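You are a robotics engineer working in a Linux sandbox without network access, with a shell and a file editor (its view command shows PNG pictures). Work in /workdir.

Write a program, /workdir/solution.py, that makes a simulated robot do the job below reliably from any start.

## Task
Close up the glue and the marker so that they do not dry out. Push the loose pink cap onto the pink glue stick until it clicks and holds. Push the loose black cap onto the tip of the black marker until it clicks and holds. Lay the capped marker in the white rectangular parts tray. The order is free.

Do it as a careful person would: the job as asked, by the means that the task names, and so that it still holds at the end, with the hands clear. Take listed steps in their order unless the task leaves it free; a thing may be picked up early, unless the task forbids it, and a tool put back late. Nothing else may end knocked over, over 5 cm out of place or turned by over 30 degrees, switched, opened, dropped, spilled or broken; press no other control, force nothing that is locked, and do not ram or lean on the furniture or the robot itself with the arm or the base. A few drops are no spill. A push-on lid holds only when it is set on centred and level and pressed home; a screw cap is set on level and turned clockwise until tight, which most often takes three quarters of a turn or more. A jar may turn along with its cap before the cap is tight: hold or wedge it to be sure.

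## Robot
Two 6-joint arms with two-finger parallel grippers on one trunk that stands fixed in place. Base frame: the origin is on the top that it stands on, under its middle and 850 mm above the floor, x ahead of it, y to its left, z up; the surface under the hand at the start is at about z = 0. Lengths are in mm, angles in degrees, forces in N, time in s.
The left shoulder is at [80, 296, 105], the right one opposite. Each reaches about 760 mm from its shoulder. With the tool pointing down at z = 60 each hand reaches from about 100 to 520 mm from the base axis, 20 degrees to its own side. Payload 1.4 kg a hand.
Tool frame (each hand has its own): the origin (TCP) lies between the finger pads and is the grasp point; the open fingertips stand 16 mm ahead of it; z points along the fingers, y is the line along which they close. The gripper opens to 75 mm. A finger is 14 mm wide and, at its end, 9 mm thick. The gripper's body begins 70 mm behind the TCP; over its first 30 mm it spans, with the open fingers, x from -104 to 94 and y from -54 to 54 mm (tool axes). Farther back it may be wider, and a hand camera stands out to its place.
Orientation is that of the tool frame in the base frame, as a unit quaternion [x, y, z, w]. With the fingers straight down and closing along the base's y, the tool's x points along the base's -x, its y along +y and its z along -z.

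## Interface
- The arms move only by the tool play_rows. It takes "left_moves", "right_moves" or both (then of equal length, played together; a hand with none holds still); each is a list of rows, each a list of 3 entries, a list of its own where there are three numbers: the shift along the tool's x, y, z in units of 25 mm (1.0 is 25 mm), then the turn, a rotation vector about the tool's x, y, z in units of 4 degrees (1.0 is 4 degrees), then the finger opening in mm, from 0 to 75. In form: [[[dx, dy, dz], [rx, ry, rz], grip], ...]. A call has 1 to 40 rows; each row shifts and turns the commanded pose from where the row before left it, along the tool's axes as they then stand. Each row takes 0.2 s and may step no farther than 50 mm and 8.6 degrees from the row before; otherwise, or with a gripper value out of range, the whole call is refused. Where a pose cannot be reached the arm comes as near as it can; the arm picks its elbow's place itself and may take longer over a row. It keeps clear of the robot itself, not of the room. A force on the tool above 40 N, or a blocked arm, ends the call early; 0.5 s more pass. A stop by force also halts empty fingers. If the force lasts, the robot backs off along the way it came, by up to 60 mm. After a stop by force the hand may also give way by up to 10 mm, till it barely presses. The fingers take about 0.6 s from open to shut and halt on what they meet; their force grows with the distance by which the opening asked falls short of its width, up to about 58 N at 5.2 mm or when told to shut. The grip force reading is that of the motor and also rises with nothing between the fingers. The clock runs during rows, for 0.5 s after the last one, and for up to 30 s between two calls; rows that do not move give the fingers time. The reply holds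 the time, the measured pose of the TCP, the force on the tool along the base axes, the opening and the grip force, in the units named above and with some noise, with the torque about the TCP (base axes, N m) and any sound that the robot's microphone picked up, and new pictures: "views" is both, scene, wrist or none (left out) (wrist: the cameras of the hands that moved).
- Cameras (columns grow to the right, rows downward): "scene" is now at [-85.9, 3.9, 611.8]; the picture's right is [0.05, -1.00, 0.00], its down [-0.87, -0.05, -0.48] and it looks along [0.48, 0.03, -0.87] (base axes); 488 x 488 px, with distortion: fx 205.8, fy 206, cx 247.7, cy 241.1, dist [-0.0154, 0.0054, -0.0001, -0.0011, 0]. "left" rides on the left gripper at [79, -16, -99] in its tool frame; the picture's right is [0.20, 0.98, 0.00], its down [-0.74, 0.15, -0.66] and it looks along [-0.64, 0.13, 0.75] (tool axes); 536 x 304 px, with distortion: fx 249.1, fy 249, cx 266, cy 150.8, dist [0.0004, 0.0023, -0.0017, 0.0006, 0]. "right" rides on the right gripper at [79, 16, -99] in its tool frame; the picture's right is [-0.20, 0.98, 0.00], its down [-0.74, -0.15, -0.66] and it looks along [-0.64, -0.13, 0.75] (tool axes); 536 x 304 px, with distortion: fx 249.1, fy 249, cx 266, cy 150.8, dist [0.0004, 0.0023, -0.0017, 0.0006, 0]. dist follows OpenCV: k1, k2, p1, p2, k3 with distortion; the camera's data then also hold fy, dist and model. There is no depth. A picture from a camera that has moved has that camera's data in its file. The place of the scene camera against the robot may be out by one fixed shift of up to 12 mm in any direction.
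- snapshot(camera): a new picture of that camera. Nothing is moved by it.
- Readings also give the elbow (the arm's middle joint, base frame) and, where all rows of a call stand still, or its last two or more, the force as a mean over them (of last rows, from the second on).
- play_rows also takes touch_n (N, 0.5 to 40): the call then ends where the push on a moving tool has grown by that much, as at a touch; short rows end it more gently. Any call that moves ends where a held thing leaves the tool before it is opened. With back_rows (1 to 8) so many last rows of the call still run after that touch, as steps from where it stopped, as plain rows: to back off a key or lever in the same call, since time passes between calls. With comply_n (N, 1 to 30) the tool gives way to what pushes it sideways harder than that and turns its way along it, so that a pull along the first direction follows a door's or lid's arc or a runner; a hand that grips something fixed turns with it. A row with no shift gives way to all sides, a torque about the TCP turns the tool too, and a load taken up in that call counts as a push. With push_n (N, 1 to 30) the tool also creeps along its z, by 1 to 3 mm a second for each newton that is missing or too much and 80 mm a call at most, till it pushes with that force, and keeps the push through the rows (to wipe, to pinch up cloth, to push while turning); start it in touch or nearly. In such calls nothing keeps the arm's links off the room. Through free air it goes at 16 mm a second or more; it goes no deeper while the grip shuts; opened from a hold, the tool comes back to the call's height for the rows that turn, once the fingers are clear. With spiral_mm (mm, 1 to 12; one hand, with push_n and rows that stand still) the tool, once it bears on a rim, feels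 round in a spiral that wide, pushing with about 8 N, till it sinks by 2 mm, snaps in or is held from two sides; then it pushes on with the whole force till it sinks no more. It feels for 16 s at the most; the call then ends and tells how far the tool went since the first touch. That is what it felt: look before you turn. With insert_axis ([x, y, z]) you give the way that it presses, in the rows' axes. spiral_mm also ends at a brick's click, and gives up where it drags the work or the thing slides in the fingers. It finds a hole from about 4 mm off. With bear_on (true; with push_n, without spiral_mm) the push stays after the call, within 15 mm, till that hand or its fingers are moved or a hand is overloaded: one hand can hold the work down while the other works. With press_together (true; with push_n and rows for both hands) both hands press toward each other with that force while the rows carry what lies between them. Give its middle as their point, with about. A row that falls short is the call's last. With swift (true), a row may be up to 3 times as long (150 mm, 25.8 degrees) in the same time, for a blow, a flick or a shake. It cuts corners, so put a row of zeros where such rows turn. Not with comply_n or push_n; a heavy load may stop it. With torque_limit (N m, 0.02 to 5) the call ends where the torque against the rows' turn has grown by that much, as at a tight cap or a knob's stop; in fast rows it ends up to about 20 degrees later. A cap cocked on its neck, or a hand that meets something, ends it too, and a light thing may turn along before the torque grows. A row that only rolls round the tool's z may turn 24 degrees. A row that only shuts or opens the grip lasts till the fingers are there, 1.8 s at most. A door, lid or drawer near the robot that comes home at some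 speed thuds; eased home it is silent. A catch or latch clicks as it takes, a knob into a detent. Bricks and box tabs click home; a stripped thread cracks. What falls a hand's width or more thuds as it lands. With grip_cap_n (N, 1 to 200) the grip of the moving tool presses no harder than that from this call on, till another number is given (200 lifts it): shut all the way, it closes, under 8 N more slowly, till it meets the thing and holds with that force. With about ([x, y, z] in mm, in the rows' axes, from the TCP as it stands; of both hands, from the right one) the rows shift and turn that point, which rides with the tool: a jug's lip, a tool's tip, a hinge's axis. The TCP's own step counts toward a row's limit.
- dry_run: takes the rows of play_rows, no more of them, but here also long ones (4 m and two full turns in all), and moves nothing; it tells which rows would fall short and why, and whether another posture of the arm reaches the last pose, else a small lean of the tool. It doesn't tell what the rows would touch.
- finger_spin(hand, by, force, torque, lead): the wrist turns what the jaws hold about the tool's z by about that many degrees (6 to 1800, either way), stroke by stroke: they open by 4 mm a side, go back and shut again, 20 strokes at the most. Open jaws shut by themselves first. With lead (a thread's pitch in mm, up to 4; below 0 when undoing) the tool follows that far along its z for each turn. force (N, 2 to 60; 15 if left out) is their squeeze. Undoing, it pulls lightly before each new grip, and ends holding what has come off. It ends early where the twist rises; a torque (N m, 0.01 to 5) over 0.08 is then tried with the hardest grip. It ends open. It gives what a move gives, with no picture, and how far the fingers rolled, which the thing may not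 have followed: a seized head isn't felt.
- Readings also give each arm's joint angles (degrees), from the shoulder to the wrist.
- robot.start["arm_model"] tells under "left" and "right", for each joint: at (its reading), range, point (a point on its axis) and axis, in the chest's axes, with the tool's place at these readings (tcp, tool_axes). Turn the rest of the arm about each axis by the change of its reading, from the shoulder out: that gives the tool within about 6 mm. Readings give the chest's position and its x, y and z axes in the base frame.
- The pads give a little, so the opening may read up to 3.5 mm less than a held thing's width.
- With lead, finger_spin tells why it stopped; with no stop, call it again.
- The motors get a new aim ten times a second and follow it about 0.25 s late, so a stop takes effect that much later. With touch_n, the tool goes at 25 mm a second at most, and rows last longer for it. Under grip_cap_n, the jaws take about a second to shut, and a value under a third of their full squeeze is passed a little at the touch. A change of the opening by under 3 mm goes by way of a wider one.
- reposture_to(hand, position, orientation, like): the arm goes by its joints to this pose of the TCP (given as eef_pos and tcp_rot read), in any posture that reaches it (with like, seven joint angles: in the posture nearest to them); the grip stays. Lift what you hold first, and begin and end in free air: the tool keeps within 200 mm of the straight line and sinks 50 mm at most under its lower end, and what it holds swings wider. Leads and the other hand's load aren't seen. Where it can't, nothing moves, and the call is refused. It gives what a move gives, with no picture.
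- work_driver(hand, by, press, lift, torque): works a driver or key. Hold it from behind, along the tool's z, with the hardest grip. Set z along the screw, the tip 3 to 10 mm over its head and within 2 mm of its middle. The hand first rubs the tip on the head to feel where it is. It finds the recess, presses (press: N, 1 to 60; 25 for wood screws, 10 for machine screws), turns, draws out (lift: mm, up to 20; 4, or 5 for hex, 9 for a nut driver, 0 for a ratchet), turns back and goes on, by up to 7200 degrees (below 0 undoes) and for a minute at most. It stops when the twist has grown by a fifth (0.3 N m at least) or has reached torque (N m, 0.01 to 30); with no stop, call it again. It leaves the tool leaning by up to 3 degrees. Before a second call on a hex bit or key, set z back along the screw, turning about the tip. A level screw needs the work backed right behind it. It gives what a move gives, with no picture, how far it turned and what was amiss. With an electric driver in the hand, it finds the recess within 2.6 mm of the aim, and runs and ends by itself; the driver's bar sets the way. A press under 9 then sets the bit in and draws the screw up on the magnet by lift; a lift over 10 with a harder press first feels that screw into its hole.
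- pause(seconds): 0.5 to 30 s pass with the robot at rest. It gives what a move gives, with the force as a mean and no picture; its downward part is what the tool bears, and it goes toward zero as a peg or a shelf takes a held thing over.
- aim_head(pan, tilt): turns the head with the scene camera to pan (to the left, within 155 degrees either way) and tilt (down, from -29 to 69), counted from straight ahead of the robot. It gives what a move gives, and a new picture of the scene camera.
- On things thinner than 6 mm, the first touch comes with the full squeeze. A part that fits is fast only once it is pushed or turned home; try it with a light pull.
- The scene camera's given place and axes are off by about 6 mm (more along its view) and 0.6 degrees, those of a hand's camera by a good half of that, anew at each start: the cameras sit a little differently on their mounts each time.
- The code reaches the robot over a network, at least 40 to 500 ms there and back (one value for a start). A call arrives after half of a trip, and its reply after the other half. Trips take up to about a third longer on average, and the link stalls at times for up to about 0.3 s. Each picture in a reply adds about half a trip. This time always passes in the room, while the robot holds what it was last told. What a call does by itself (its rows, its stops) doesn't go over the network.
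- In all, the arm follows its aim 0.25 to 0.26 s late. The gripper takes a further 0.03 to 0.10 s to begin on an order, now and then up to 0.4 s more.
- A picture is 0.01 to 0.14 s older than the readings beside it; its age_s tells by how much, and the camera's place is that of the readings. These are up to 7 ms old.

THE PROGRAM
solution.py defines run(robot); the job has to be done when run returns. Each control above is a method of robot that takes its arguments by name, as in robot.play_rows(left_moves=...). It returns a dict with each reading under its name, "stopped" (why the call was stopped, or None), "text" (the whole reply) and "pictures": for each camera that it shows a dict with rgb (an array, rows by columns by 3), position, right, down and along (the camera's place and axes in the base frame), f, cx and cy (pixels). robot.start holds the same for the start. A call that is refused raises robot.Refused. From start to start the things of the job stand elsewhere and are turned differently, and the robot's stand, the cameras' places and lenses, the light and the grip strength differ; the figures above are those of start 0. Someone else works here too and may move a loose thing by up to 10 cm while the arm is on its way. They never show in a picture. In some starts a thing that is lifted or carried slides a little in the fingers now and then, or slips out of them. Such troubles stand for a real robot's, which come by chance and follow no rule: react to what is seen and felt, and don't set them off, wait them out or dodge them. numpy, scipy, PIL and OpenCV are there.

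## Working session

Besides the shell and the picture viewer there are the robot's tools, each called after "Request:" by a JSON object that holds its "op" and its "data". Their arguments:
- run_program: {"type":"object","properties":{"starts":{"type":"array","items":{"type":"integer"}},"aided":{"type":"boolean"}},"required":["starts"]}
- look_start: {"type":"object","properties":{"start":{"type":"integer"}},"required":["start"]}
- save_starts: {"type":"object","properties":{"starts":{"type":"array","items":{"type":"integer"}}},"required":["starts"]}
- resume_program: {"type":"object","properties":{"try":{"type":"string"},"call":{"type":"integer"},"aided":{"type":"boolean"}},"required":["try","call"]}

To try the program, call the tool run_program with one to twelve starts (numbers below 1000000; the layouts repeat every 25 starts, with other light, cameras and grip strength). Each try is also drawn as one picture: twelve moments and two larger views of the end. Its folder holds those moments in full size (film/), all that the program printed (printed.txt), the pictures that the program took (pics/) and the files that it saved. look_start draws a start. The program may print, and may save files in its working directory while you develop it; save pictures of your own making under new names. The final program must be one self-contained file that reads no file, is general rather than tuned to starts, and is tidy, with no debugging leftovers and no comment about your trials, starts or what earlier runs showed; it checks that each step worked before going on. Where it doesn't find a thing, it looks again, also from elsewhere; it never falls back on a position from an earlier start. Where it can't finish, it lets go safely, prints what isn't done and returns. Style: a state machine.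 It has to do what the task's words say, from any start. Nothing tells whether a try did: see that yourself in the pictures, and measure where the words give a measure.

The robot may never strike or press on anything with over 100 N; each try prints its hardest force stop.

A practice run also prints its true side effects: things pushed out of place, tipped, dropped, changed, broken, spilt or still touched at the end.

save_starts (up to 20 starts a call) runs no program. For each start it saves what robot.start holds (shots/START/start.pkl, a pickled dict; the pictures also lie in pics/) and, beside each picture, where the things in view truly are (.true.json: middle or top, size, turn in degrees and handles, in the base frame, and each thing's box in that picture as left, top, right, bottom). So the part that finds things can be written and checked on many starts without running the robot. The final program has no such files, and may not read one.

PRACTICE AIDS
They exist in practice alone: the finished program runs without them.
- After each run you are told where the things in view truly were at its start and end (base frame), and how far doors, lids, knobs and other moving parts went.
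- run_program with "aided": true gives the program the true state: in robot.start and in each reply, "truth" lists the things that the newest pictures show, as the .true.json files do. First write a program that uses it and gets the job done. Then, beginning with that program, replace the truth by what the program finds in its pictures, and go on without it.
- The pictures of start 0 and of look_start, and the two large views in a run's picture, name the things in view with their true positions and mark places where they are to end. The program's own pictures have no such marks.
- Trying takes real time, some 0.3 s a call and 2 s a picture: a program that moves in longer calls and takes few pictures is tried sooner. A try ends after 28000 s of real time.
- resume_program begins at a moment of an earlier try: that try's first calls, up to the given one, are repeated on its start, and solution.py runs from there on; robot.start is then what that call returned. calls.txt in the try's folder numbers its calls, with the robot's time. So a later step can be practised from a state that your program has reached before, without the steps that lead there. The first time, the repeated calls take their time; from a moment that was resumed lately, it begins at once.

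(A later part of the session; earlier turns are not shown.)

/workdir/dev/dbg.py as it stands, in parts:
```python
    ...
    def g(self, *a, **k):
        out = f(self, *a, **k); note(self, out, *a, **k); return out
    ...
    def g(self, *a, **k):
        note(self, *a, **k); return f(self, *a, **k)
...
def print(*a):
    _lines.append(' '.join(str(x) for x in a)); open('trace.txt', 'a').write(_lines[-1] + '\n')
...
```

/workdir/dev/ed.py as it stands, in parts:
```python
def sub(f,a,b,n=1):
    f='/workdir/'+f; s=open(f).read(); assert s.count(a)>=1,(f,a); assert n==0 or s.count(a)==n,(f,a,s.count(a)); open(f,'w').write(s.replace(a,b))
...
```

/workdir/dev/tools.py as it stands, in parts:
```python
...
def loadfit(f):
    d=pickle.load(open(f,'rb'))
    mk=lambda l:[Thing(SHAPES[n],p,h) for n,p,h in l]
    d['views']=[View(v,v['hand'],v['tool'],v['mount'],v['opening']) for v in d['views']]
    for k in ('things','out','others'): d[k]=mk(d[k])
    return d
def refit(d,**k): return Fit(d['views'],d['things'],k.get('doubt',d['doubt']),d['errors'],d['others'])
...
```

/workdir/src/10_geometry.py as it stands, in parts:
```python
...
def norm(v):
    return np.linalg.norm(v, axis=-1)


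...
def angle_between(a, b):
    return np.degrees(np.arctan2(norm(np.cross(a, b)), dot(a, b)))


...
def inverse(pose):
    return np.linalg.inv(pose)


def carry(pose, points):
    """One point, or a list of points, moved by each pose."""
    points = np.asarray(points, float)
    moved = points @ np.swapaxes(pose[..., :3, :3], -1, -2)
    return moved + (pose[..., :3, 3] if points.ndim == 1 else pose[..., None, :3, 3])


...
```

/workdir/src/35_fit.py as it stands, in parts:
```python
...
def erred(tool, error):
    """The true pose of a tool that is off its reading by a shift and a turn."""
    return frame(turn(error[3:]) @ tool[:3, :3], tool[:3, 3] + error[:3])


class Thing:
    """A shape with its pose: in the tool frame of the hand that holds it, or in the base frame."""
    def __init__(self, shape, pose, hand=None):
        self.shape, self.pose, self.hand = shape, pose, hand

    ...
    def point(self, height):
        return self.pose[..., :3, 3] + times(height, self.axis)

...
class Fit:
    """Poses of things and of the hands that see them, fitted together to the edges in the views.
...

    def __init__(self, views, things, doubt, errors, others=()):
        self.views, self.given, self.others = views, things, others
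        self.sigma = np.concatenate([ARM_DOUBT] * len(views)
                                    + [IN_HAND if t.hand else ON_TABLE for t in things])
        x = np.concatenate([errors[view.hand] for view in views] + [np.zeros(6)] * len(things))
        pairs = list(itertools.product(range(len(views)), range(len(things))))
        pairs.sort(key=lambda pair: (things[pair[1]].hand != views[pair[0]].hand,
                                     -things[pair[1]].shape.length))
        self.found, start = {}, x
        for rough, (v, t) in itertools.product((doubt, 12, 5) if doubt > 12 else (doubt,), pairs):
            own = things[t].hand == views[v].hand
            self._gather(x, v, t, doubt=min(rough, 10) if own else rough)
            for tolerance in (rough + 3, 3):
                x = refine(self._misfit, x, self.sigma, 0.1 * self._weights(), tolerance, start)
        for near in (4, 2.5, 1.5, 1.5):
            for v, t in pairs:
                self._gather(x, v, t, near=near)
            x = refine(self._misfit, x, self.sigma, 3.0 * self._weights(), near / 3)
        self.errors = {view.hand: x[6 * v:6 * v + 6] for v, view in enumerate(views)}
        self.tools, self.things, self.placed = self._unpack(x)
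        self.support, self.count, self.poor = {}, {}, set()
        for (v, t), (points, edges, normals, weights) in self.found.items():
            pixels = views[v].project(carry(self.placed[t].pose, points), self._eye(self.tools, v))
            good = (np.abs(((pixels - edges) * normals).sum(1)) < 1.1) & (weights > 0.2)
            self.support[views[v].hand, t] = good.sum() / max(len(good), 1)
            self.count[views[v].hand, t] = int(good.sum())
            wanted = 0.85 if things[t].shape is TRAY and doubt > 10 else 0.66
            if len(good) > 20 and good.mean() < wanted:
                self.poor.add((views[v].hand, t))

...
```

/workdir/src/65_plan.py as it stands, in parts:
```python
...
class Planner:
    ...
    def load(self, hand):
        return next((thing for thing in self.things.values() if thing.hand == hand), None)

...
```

View /tmp/a.png

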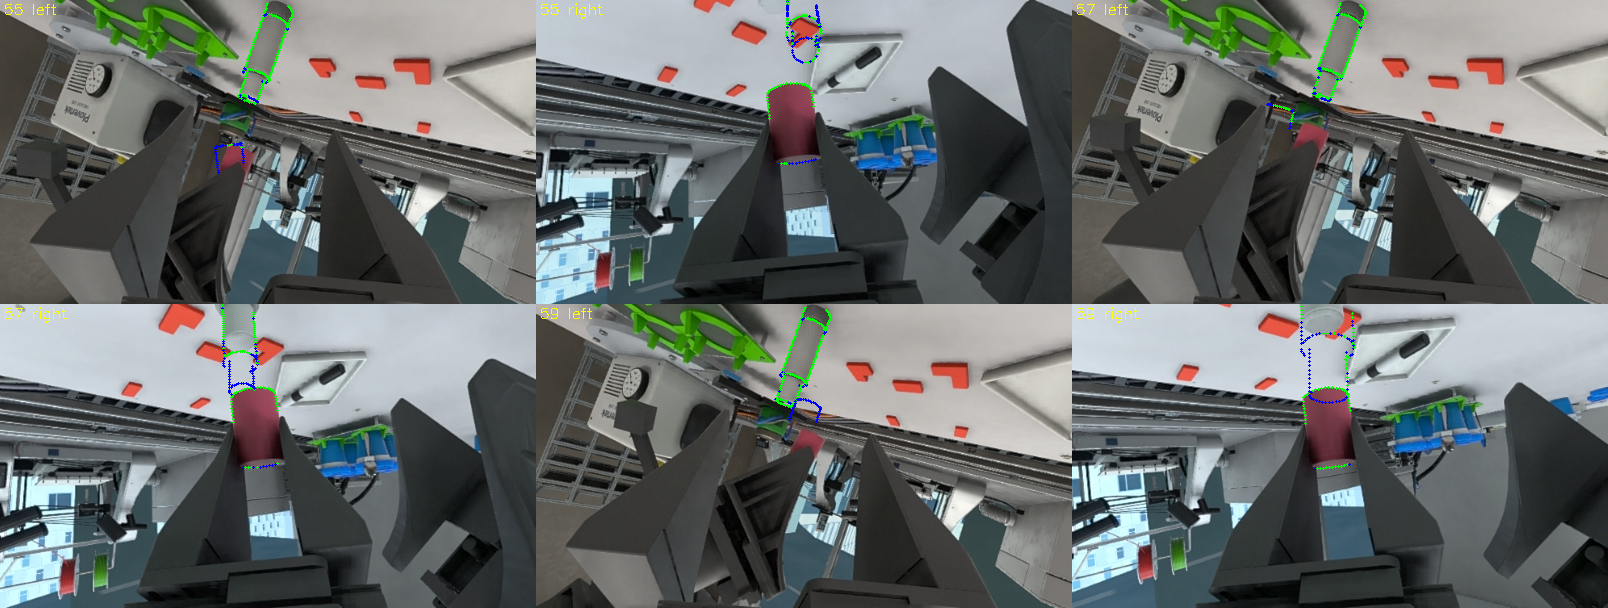

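```bash
cd /workdir/dev; cat > t72.py <<'E'
# first fits of each two-camera measurement in MEET, with what the last of the group saw
import glob,re,pickle,collections
out=[];tot=collections.Counter()
for f in sorted(glob.glob('/workdir/runs/0[23]*/trace.txt')):
    run=f.split('/')[-2]
    if int(run[:3])<25: continue
    st='';grp=[];k=0
    for l in open(f):
        s=l.strip()
        m=re.match(r"fit (\d+) \[(.*?)\] (\S+) (.*?) [lr]\[",s)
        if m: grp.append((int(m[1]),m[2],float(m[3]),m[4])); continue
        if grp and st=='MEET' and grp[0][3].count(':')==4:
            best=max((g for g in grp if g[3].count(':')==4),key=lambda g:sum(float(a)*int(b) for a,b in re.findall(r':([\d.]+)/(\d+)',g[3])))
            v=sum(float(a)>.52 and int(b)>=12 for a,b in re.findall(r':([\d.]+)/(\d+)',best[3]))
            tot[grp[0][1][1:5],k==0,v]+=1
            if v<4: out.append((run,grp[0][0],grp[0][1],grp[0][2],best[3],k))
            k+=1
        grp=[]
        if s.isupper(): st=s;k=0
print(sorted(tot.items())); print(len(out)); pickle.dump(out,open('/tmp/bad.pkl','wb'))
for o in out:
    if o[5]==0: print(*o)
E
python t72.py | cut -c1-330
```

```text
[(('blac', False, 1), 1), (('blac', False, 2), 14), (('blac', False, 3), 60), (('blac', False, 4), 74), (('blac', True, 2), 14), (('blac', True, 3), 63), (('blac', True, 4), 2), (('pink', False, 2), 11), (('pink', False, 3), 4), (('pink', False, 4), 15), (('pink', True, 2), 3), (('pink', True, 3), 13), (('pink', True, 4), 60)]
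183
025_start22 52 'black cap', 'marker' 45.0 l1:0.91/112 r0:0.90/28 r1:0.76/42 l0:0.00/0 0
025_start23 164 'black cap', 'marker' 45.0 l1:0.90/114 r0:1.00/31 r1:0.40/4 l0:0.00/0 0
025_start23 253 'pink cap', 'glue stick' 45.0 r0:0.78/38 l1:0.89/131 r1:0.64/9 l0:1.00/43 0
025_start25 106 'black cap', 'marker' 45.0 l1:0.92/116 r0:0.85/39 r1:0.91/42 l0:0.00/0 0
025_start26 162 'black cap', 'marker' 45.0 l1:0.90/108 r0:0.82/36 r1:0.94/67 l0:0.00/0 0
026_start28 9 'black cap', 'marker' 45.0 l1:0.89/105 r0:0.97/32 r1:0.84/51 l0:0.00/0 0
026_start29 37 'black cap', 'marker' 45.0 l1:0.91/105 r0:1.00/33 r1:0.70/64 l0:0.00/0 0
026_start30 23 'black cap', 'marker' 45.0 l1:0.88/110 r0:1.00/31 r1:0.83/45 l0:0.00/0 0
026_start31 56 'black cap', 'marker' 45.0 l1:0.88/103 r0:0.79/38 r1:0.87/76 l0:0.00/0 0
026_start32 16 'black cap', 'marker' 45.0 l1:0.90/116 r0:1.00/30 r1:0.82/69 l0:0.00/0 0
027_start33 53 'black cap', 'marker' 45.0 l1:0.83/102 r0:0.95/37 r1:0.40/17 l0:0.00/0 0
027_start34 95 'black cap', 'marker' 45.0 l1:0.80/101 r0:0.89/34 r1:0.00/0 l0:0.00/0 0
027_start34 104 'black cap', 'marker' 45.0 l1:0.70/96 r0:1.00/38 r1:0.18/7 l0:0.00/0 0
027_start35 60 'black cap', 'marker' 45.0 l1:0.82/103 r0:1.00/38 r1:0.91/30 l0:0.00/0 0
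027_start36 10 'black cap', 'marker' 45.0 l1:0.90/112 r0:1.00/32 r1:0.85/70 l0:0.00/0 0
027_start38 27 'black cap', 'marker' 45.0 l1:0.91/114 r0:1.00/32 r1:0.93/14 l0:0.00/0 0
027_start38 43 'pink cap', 'glue stick' 45.0 r0:1.00/42 l1:0.83/147 r1:0.52/44 l0:0.93/38 0
027_start45 10 'black cap', 'marker' 45.0 l1:0.90/103 r0:0.88/28 r1:0.89/71 l0:0.00/0 0
027_start45 52 'pink cap', 'glue stick' 45.0 r0:0.66/35 l1:0.86/145 r1:0.26/35 l0:0.87/45 0
028_start37 10 'black cap', 'marker' 45.0 l1:0.89/110 r0:1.00/32 r1:0.93/78 l0:0.00/0 0
028_start39 9 'black cap', 'marker' 45.0 l1:0.89/111 r0:1.00/32 r1:0.85/58 l0:0.00/0 0
028_start40 20 'black cap', 'marker' 45.0 l1:0.70/83 r0:1.00/30 r1:0.69/51 l0:0.00/0 0
028_start40 37 'black cap', 'marker' 45.0 l1:0.78/100 r0:1.00/30 r1:0.73/47 l0:0.00/0 0
028_start41 8 'black cap', 'marker' 45.0 l1:0.91/105 r0:0.96/26 r1:0.70/28 l0:0.00/0 0
028_start43 11 'black cap', 'marker' 45.0 l1:0.85/99 r0:1.00/29 r1:0.91/32 l0:0.00/0 0
028_start44 11 'black cap', 'marker' 45.0 l1:0.86/101 r0:1.00/29 r1:0.78/40 l0:0.00/0 0
028_start44 37 'pink cap', 'glue stick' 45.0 r0:0.61/28 l1:0.76/139 r1:0.21/17 l0:0.91/43 0
028_start46 19 'black cap', 'marker' 45.0 l1:0.90/110 r0:0.72/23 r1:0.86/37 l0:0.00/0 0
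028_start46 40 'pink cap', 'glue stick' 45.0 r0:0.66/33 l1:0.88/128 r1:0.79/11 l0:1.00/47 0
028_start46 45 'pink cap', 'glue stick' 45.0 r0:0.94/45 l1:0.90/164 r1:0.51/37 l0:0.95/40 0
028_start47 30 'black cap', 'marker' 45.0 l1:0.87/111 r0:0.87/26 r1:0.84/57 l0:0.00/0 0
028_start48 9 'black cap', 'marker' 45.0 l1:0.89/114 r0:1.00/31 r1:0.22/19 l0:0.00/0 0
028_start48 18 'black cap', 'marker' 45.0 l1:0.91/116 r0:0.97/30 r1:0.42/48 l0:0.00/0 0
028_start49 9 'black cap', 'marker' 45.0 l1:0.87/106 r0:1.00/36 r1:0.82/67 l0:0.00/0 0
028_start50 15 'black cap', 'marker' 45.0 l1:0.96/121 r0:1.00/31 r1:0.88/50 l0:0.00/0 0
028_start51 8 'black cap', 'marker' 45.0 l1:0.90/111 r0:0.97/31 r1:0.98/52 l0:0.00/0 0
028_start51 11 'black cap', 'marker' 45.0 l1:0.88/107 r0:0.97/31 r1:0.90/53 l0:0.00/0 0
029_start65 11 'black cap', 'marker' 45.0 l1:0.84/108 r0:1.00/33 r1:0.82/51 l0:0.00/0 0
029_start66 9 'black cap', 'marker' 45.0 l1:0.81/98 r0:1.00/25 r1:0.88/37 l0:0.00/0 0
029_start67 14 'black cap', 'marker' 45.0 l1:0.88/105 r0:1.00/28 r1:0.91/79 l0:0.00/0 0
029_start68 8 'black cap', 'marker' 45.0 l1:0.83/105 r0:0.93/26 r1:0.87/68 l0:0.00/0 0
029_start69 8 'black cap', 'marker' 45.0 l1:0.92/121 r0:0.97/29 r1:0.97/38 l0:0.00/0 0
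029_start69 33 'pink cap', 'glue stick' 45.0 r0:0.77/33 l1:0.85/155 r1:0.42/43 l0:0.91/42 0
029_start70 8 'black cap', 'marker' 45.0 l1:0.89/108 r0:1.00/29 r1:0.79/64 l0:0.00/0 0
029_start71 10 'black cap', 'marker' 45.0 l1:0.95/121 r0:1.00/32 r1:0.84/49 l0:0.00/0 0
029_start72 8 'black cap', 'marker' 45.0 l1:0.80/99 r0:1.00/30 r1:0.76/58 l0:0.00/0 0
029_start73 25 'black cap', 'marker' 45.0 l1:0.69/91 r0:1.00/30 r1:0.50/47 l0:0.00/0 0
029_start74 15 'black cap', 'marker' 45.0 l1:0.86/107 r0:1.00/33 r1:0.79/50 l0:0.00/0 0
029_start77 19 'black cap', 'marker' 45.0 l1:0.83/101 r0:1.00/38 r1:0.92/81 l0:0.00/0 0
029_start78 8 'black cap', 'marker' 45.0 l1:0.88/110 r0:1.00/31 r1:0.95/54 l0:0.00/0 0
030_start53 10 'black cap', 'marker' 45.0 l1:0.80/103 r0:0.97/34 r1:0.24/17 l0:0.00/0 0
030_start54 9 'black cap', 'marker' 45.0 l1:0.90/105 r0:1.00/29 r1:0.84/70 l0:0.00/0 0
030_start55 16 'black cap', 'marker' 45.0 l1:0.86/101 r0:0.93/28 r1:0.90/73 l0:0.00/0 0
030_start55 80 'pink cap', 'glue stick' 45.0 r0:0.88/42 l1:0.86/157 r1:0.17/17 l0:0.49/23 0
030_start56 8 'black cap', 'marker' 45.0 l1:0.90/110 r0:1.00/32 r1:0.79/67 l0:0.00/0 0
030_start57 66 'pink cap', 'glue stick' 45.0 r0:0.98/47 l1:0.79/134 r1:0.25/26 l0:0.84/42 0
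030_start58 10 'black cap', 'marker' 45.0 l1:0.73/90 r0:1.00/34 r1:0.00/0 l0:0.00/0 0
030_start58 26 'black cap', 'marker' 45.0 l1:0.81/100 r0:0.94/29 r1:0.85/68 l0:0.00/0 0
030_start60 17 'black cap', 'marker' 45.0 l1:0.90/112 r0:1.00/31 r1:0.85/56 l0:0.00/0 0
031_start59 16 'black cap', 'marker' 45.0 l1:0.93/114 r0:1.00/31 r1:0.98/40 l0:0.00/0 0
031_start75 9 'black cap', 'marker' 45.0 l1:0.87/109 r0:0.97/28 r1:0.83/49 l0:0.00/0 0
031_start75 53 'pink cap', 'glue stick' 45.0 r0:0.98/49 l1:0.90/158 r1:0.34/38 l0:0.90/44 0
031_start76 9 'black cap', 'marker' 45.0 l1:0.86/107 r0:0.94/32 r1:0.27/8 l0:0.00/0 0
031_start76 12 'black cap', 'marker' 45.0 l1:0.84/103 r0:1.00/34 r1:0.90/35 l0:0.00/0 0
031_start79 9 'black cap', 'marker' 45.0 l1:0.85/112 r0:0.94/33 r1:0.80/37 l0:0.00/0 0
031_start80 9 'black cap', 'marker' 45.0 l1:0.90/113 r0:0.93/28 r1:0.85/57 l0:0.00/0 0
031_start81 10 'black cap', 'marker' 45.0 l1:0.84/105 r0:1.00/27 r1:0.38/50 l0:0.00/0 0
031_start82 9 'black cap', 'marker' 45.0 l1:0.89/109 r0:1.00/34 r1:0.70/35 l0:0.00/0 0
031_start82 11 'black cap', 'marker' 45.0 l1:0.93/113 r0:1.00/34 r1:0.69/29 l0:0.00/0 0
031_start82 48 'pink cap', 'glue stick' 45.0 r0:0.98/44 l1:0.82/125 r1:0.16/18 l0:0.67/31 0
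031_start83 18 'black cap', 'marker' 45.0 l1:0.97/120 r0:1.00/31 r1:0.92/66 l0:0.00/0 0
031_start84 10 'black cap', 'marker' 45.0 l1:0.82/98 r0:0.94/30 r1:0.65/35 l0:0.00/0 0
031_start85 10 'black cap', 'marker' 45.0 l1:0.86/102 r0:1.00/28 r1:0.79/61 l0:0.00/0 0
031_start86 19 'black cap', 'marker' 45.0 l1:0.91/115 r0:0.80/28 r1:0.84/36 l0:0.00/0 0
031_start87 9 'black cap', 'marker' 45.0 l1:0.92/119 r0:1.00/34 r1:0.85/73 l0:0.00/0 0
032_start75 22 'black cap', 'marker' 45.0 l1:0.89/108 r0:1.00/24 r1:0.84/36 l0:0.00/0 0
032_start84 10 'black cap', 'marker' 45.0 l1:0.92/111 r0:1.00/35 r1:0.26/8 l0:0.00/0 0
036_start88 19 'black cap', 'marker' 45.0 l1:0.89/108 r0:0.96/25 r1:0.77/40 l0:0.00/0 0
036_start89 16 'black cap', 'marker' 45.0 l1:0.91/116 r0:1.00/34 r1:0.85/50 l0:0.00/0 0
036_start89 57 'pink cap', 'glue stick' 45.0 r0:0.82/36 l1:0.76/139 r1:0.14/10 l0:0.79/34 0
036_start90 20 'black cap', 'marker' 45.0 l1:0.86/108 r0:1.00/33 r1:0.93/53 l0:0.00/0 0
036_start91 17 'black cap', 'marker' 45.0 l1:0.93/114 r0:0.94/32 r1:1.00/11 l0:0.00/0 0
036_start93 9 'black cap', 'marker' 45.0 l1:0.69/87 r0:1.00/33 r1:0.86/51 l0:0.00/0 0
036_start93 44 'pink cap', 'glue stick' 45.0 r0:0.67/28 l1:0.82/133 r1:0.13/10 l0:0.81/39 0
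036_start94 30 'black cap', 'marker' 45.0 l1:0.86/109 r0:1.00/31 r1:0.34/33 l0:0.00/0 0
036_start94 55 'pink cap', 'glue stick' 45.0 r0:0.76/35 l1:0.85/145 r1:0.42/54 l0:0.10/4 0
036_start95 9 'black cap', 'marker' 45.0 l1:0.95/123 r0:1.00/35 r1:0.95/41 l0:0.00/0 0
036_start95 28 'pink cap', 'glue stick' 45.0 r0:0.96/43 l1:0.87/141 r1:0.28/48 l0:0.22/10 0
036_start96 8 'black cap', 'marker' 45.0 l1:0.90/112 r0:1.00/28 r1:0.92/81 l0:0.00/0 0
036_start97 9 'black cap', 'marker' 45.0 l1:0.83/101 r0:0.83/24 r1:0.69/48 l0:0.00/0 0
036_start98 9 'black cap', 'marker' 45.0 l1:0.80/97 r0:0.87/26 r1:0.86/61 l0:0.00/0 0
036_start98 30 'pink cap', 'glue stick' 45.0 r0:0.66/29 l1:0.78/142 r1:0.38/42 l0:0.78/38 0
036_start99 15 'black cap', 'marker' 45.0 l1:0.89/111 r0:1.00/31 r1:0.84/43 l0:0.00/0 0
```

```bash
cd /workdir/dev; cat ed.py; cat > /tmp/e.py <<'E'
from ed import *
f='src/35_fit.py'
sub(f,"def __init__(self, views, things, doubt, errors, others=()):","def __init__(self, views, things, doubt, errors, others=(), unsought=(), LIM=0):")
sub(f,"""            own = things[t].hand == views[v].hand
""","""            if (views[v].hand, t) in unsought and rough > LIM:
                continue
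            own = things[t].hand == views[v].hand
""")
E
PYTHONPATH=.:$PYTHONPATH python /tmp/e.py
cat > t73.py <<'E'
from tools import *
import re, multiprocessing
bad=pickle.load(open('/tmp/bad.pkl','rb'))
def mouth(views,things,errors):
    T={v.hand:erred(v.tool,errors[v.hand]) for v in views}
    c,b=[Thing(t.shape,T[t.hand]@t.pose) if t.hand else t for t in things]
    return carry(inverse(b.pose),c.point(0)), c.point(0)-b.point(b.shape.length), angle_between(c.axis,b.axis)
def sup(F): return ' '.join('%s%d:%02d/%d'%(h[0],t,min(99,s*100),F.count[h,t]) for (h,t),s in sorted(F.support.items()) if F.given[t].hand!=h)
def job(b):
    run,n=b[:2]
    good=None
    for l in open(f'/workdir/runs/{run}/trace.txt'):
        m=re.match(r"\s+fit (\d+) \[(.*?)\] (\S+) (.*?) [lr]\[",l)
        if m and int(m[1])>n:
            if m[4].count(':')==4 and all(float(a)>.6 and int(c)>=12 for a,c in re.findall(r':([\d.]+)/(\d+)',m[4])): good=int(m[1]); break
            seen=True
        elif good is None and 'seen' in dir() and l.startswith('RECOVER'): break
    d=loadfit(f'/workdir/runs/{run}/fit{n:03d}.pkl')
    ref=None
    if good is not None:
        g=loadfit(f'/workdir/runs/{run}/fit{good:03d}.pkl'); ref=mouth(d['views'],g['out'],g['out_errors'])[1]
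    o=f'{run} {n} {b[2][1:5]} d{d["doubt"]}'
    F=refit(d); Fs=[F]
    cross=[p for p in F.poor if d['things'][p[1]].hand!=p[0] and not (p[1]==1 and p[0]=='left' and not d['things'][1].hand)]
    if not cross: return None
    for p in sorted(cross):
        for lim in (0,12): Fs.append(Fit(d['views'],d['things'],d['doubt'],d['errors'],d['others'],[p],lim))
    for F in Fs:
        m=mouth(d['views'],F.things,F.errors)
        o+=' | %s e%s'%(sup(F),'?' if ref is None else '%.0f'%norm(m[1]-ref))
    return o
if __name__=='__main__':
    sel=[b for b in bad if 'pink' in b[2]]
    with multiprocessing.Pool(2) as P:
        for o in P.imap(job,sel):
            if o: print(o,flush=True)
E
OMP_NUM_THREADS=1 timeout 560 python t73.py
```

```text
def sub(f,a,b,n=1):
    f='/workdir/'+f; s=open(f).read(); assert s.count(a)>=1,(f,a); assert n==0 or s.count(a)==n,(f,a,s.count(a)); open(f,'w').write(s.replace(a,b))
def cut(f,a,b,new):
    f='/workdir/'+f; s=open(f).read(); i=s.index(a); j=s.index(b,i) if b else len(s); open(f,'w').write(s[:i]+new+s[j:])
027_start38 43 pink d45 | l0:92/38 l1:83/147 r1:51/44 e1 | l0:90/38 l1:84/149 r1:47/39 e3 | l0:92/37 l1:84/149 r1:68/51 e1
027_start45 52 pink d45 | l0:86/45 l1:85/145 r1:26/35 e7 | l0:87/42 l1:84/142 r1:18/11 e7 | l0:95/46 l1:82/139 r1:60/40 e2
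027_start45 54 pink d20 | l0:46/24 l1:89/150 r1:41/60 e6 | l0:53/26 l1:89/150 r1:25/34 e9 | l0:86/43 l1:90/151 r1:22/30 e5 | l0:88/44 l1:91/152 r1:27/29 e4 | l0:99/44 l1:89/149 r1:72/44 e4
028_start44 37 pink d45 | l0:91/43 l1:76/139 r1:20/17 e6 | l0:99/41 l1:87/159 r1:60/15 e2 | l0:99/42 l1:86/158 r1:56/21 e1
028_start44 48 pink d20 | l0:25/12 l1:82/150 r1:45/75 e6 | l0:00/0 l1:80/147 r1:50/57 e41 | l0:00/0 l1:80/147 r1:50/57 e41 | l0:87/41 l1:81/148 r1:07/8 e8 | l0:95/40 l1:90/165 r1:48/46 e3
028_start44 59 pink d20 | l0:27/15 l1:79/138 r1:56/49 e4 | l0:27/15 l1:79/138 r1:56/49 e4 | l0:27/15 l1:79/138 r1:56/49 e4 | l0:50/27 l1:78/136 r1:46/43 e11 | l0:17/9 l1:75/131 r1:67/67 e27
028_start46 45 pink d45 | l0:95/40 l1:90/164 r1:51/37 e3 | l0:95/42 l1:90/164 r1:52/39 e1 | l0:93/40 l1:90/165 r1:76/52 e2
029_start69 33 pink d45 | l0:91/42 l1:85/155 r1:41/43 e7 | l0:99/42 l1:89/163 r1:92/46 e2 | l0:97/42 l1:91/167 r1:67/39 e2
029_start69 35 pink d20 | l0:31/15 l1:87/160 r1:47/65 e7 | l0:37/16 l1:88/161 r1:41/50 e18 | l0:71/35 l1:84/154 r1:46/62 e7 | l0:93/41 l1:87/160 r1:47/46 e3 | l0:99/41 l1:85/155 r1:88/56 e2
030_start55 80 pink d45 | l0:48/23 l1:86/157 r1:16/17 e4 | l0:45/20 l1:86/157 r1:22/22 e19 | l0:44/20 l1:86/157 r1:22/22 e20 | l0:99/42 l1:86/158 r1:38/17 e1 | l0:99/42 l1:90/164 r1:82/34 e1
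030_start57 66 pink d45 | l0:84/42 l1:79/134 r1:25/26 e1 | l0:95/44 l1:79/132 r1:32/17 e2 | l0:97/43 l1:77/130 r1:62/34 e3
031_start75 53 pink d45 | l0:89/44 l1:90/158 r1:33/38 e16 | l0:83/36 l1:88/155 r1:10/6 e3 | l0:99/44 l1:92/162 r1:78/44 e2
031_start75 55 pink d20 | l0:73/36 l1:90/159 r1:20/20 e13 | l0:88/38 l1:90/159 r1:35/21 e17 | l0:92/39 l1:90/158 r1:96/51 e2
031_start75 57 pink d20 | l0:81/35 l1:87/153 r1:35/34 e12 | l0:81/36 l1:88/154 r1:37/37 e13 | l0:97/42 l1:85/150 r1:55/51 e3
031_start75 59 pink d20 | l0:25/11 l1:88/153 r1:42/40 e18 | l0:53/23 l1:86/150 r1:40/36 e20 | l0:27/12 l1:89/154 r1:43/42 e18 | l0:73/30 l1:88/155 r1:29/27 e13 | l0:63/26 l1:86/152 r1:93/85 e2
031_start82 48 pink d45 | l0:67/31 l1:82/125 r1:16/18 e5 | l0:97/42 l1:80/122 r1:03/2 e10 | l0:99/43 l1:78/118 r1:67/31 e2
036_start89 57 pink d45 | l0:79/34 l1:76/139 r1:13/10 e2 | l0:95/41 l1:82/150 r1:16/5 e13 | l0:95/39 l1:81/148 r1:80/21 e3
036_start93 44 pink d45 | l0:81/39 l1:81/133 r1:13/10 e6 | l0:99/41 l1:80/132 r1:88/23 e2 | l0:99/41 l1:80/132 r1:88/23 e3
036_start94 55 pink d45 | l0:09/4 l1:84/145 r1:41/54 e? | l0:50/20 l1:87/151 r1:33/35 e? | l0:37/11 l1:82/145 r1:34/34 e? | l0:90/38 l1:86/149 r1:93/14 e? | l0:88/37 l1:86/149 r1:93/14 e?
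036_start94 57 pink d45 | l0:57/15 l1:84/145 r1:44/52 e? | l0:32/13 l1:84/144 r1:37/34 e? | l0:32/13 l1:84/144 r1:37/34 e? | l0:99/41 l1:81/139 r1:70/41 e? | l0:99/40 l1:84/144 r1:89/52 e?
036_start94 59 pink d20 | l0:00/0 l1:83/143 r1:39/39 e? | l0:00/0 l1:91/143 r1:41/38 e? | l0:00/0 l1:90/141 r1:38/35 e? | l0:42/17 l1:82/141 r1:08/6 e? | l0:30/12 l1:83/143 r1:35/27 e?
036_start94 61 pink d20 | l0:10/4 l1:88/126 r1:38/34 e? | l0:00/0 l1:88/130 r1:37/33 e? | l0:00/0 l1:88/130 r1:39/35 e? | l0:24/10 l1:87/150 r1:14/12 e? | l0:00/0 l1:88/151 r1:17/18 e?
036_start94 63 pink d20 | l0:17/7 l1:90/138 r1:38/34 e? | l0:20/8 l1:89/132 r1:37/33 e? | l0:20/8 l1:89/132 r1:37/33 e? | l0:31/13 l1:84/144 r1:12/9 e? | l0:02/1 l1:87/150 r1:14/15 e?
036_start94 65 pink d20 | l0:00/0 l1:91/142 r1:39/36 e? | l0:25/10 l1:85/135 r1:42/37 e? | l0:00/0 l1:91/140 r1:39/36 e? | l0:46/19 l1:87/150 r1:15/14 e? | l0:00/0 l1:86/148 r1:22/24 e?
036_start94 67 pink d20 | l0:10/4 l1:83/143 r1:50/52 e? | l0:10/4 l1:83/143 r1:48/50 e? | l0:10/4 l1:83/143 r1:50/52 e? | l0:37/20 l1:82/142 r1:17/14 e? | l0:34/17 l1:81/139 r1:35/36 e?
036_start95 28 pink d45 | l0:27/14 l1:88/144 r1:28/49 e28 | l0:21/9 l1:88/143 r1:24/30 e42 | l0:19/8 l1:87/142 r1:23/29 e42 | l0:99/42 l1:87/142 r1:12/2 e5 | l0:99/41 l1:85/139 r1:99/15 e2
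036_start95 39 pink d45 | l0:12/5 l1:81/131 r1:33/51 e34 | l0:30/12 l1:86/140 r1:32/39 e46 | l0:30/12 l1:86/140 r1:31/38 e46 | l0:92/36 l1:86/140 r1:21/11 e8 | l0:89/35 l1:86/139 r1:94/48 e0
036_start95 41 pink d45 | l0:25/10 l1:84/135 r1:37/40 e12 | l0:38/15 l1:87/140 r1:47/51 e34 | l0:38/15 l1:86/139 r1:46/50 e34 | l0:99/41 l1:85/136 r1:20/14 e10 | l0:73/30 l1:88/141 r1:90/57 e1
036_start98 30 pink d45 | l0:77/38 l1:78/142 r1:37/42 e14 | l0:93/41 l1:76/139 r1:46/24 e15 | l0:80/36 l1:75/137 r1:23/15 e29
```

```bash
cd /workdir/dev; sed -i "s/for lim in (0,12)/for lim in (12,)/; s/if 'pink' in b\[2\]/if 'black' in b[2]/" t73.py; OMP_NUM_THREADS=1 timeout 570 python t73.py | cut -c1-170
```

```text
027_start33 53 blac d45 | l0:00/0 r1:40/17 e32 | l0:00/0 r1:00/0 e16
027_start33 55 blac d45 | l0:00/0 r1:39/34 e43 | l0:00/0 r1:39/34 e43 | l0:00/0 r1:00/0 e15
027_start34 96 blac d45 | l0:34/15 r1:34/29 e? | l0:00/0 r1:35/30 e? | l0:35/17 r1:10/6 e?
027_start34 98 blac d45 | l0:51/30 r1:32/24 e? | l0:34/15 r1:38/33 e? | l0:60/9 r1:12/10 e?
027_start34 100 blac d45 | l0:32/15 r1:32/26 e? | l0:31/14 r1:39/34 e? | l0:99/14 r1:86/33 e?
027_start34 102 blac d45 | l0:47/28 r1:30/23 e? | l0:36/16 r1:46/40 e? | l0:90/18 r1:84/37 e?
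027_start34 104 blac d45 | l0:00/0 r1:17/7 e? | l0:00/0 r1:00/0 e?
027_start34 106 blac d45 | l0:00/0 r1:32/22 e? | l0:00/0 r1:29/21 e? | l0:68/26 r1:06/3 e?
027_start34 108 blac d45 | l0:52/21 r1:36/28 e? | l0:32/12 r1:28/18 e? | l0:55/22 r1:48/21 e?
027_start34 110 blac d20 | l0:36/7 r1:22/13 e? | l0:63/23 r1:00/0 e?
027_start34 112 blac d20 | l0:37/13 r1:37/19 e? | l0:03/1 r1:43/23 e? | l0:34/17 r1:33/21 e?
028_start48 9 blac d45 | l0:00/0 r1:22/19 e? | l0:00/0 r1:28/15 e?
028_start48 11 blac d45 | l0:06/2 r1:26/25 e? | l0:07/2 r1:28/24 e? | l0:00/0 r1:22/20 e?
028_start48 13 blac d45 | l0:00/0 r1:31/39 e? | l0:00/0 r1:20/17 e?
028_start48 15 blac d45 | l0:00/0 r1:28/36 e? | l0:00/0 r1:17/15 e?
028_start48 18 blac d45 | l0:00/0 r1:41/48 e50 | l0:00/0 r1:02/1 e21
028_start48 20 blac d45 | l0:03/1 r1:48/49 e50 | l0:03/1 r1:47/49 e50 | l0:00/0 r1:32/27 e21
029_start73 25 blac d45 | l0:00/0 r1:20/16 e41 | l0:00/0 r1:02/1 e19
029_start73 36 blac d45 | l0:00/0 r1:17/19 e53 | l0:00/0 r1:17/19 e53 | l0:00/0 r1:12/10 e21
030_start53 10 blac d45 | l0:00/0 r1:23/17 e20 | l0:00/0 r1:94/18 e2
030_start58 11 blac d45 | l0:00/0 r1:00/0 e25 | l0:00/0 r1:00/0 e25
030_start58 13 blac d45 | l0:04/1 r1:20/13 e45 | l0:00/0 r1:15/13 e45 | l0:00/0 r1:06/5 e23
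031_start76 9 blac d45 | l0:00/0 r1:26/8 e15 | l0:00/0 r1:00/0 e20
031_start81 10 blac d45 | l0:00/0 r1:38/50 e47 | l0:00/0 r1:00/0 e39
031_start84 10 blac d45 | l0:00/0 r1:64/35 e9 | l0:00/0 r1:69/36 e14
032_start84 10 blac d45 | l0:00/0 r1:25/8 e13 | l0:00/0 r1:33/7 e10
036_start94 30 blac d45 | l0:00/0 r1:34/33 e40 | l0:00/0 r1:91/34 e9
```

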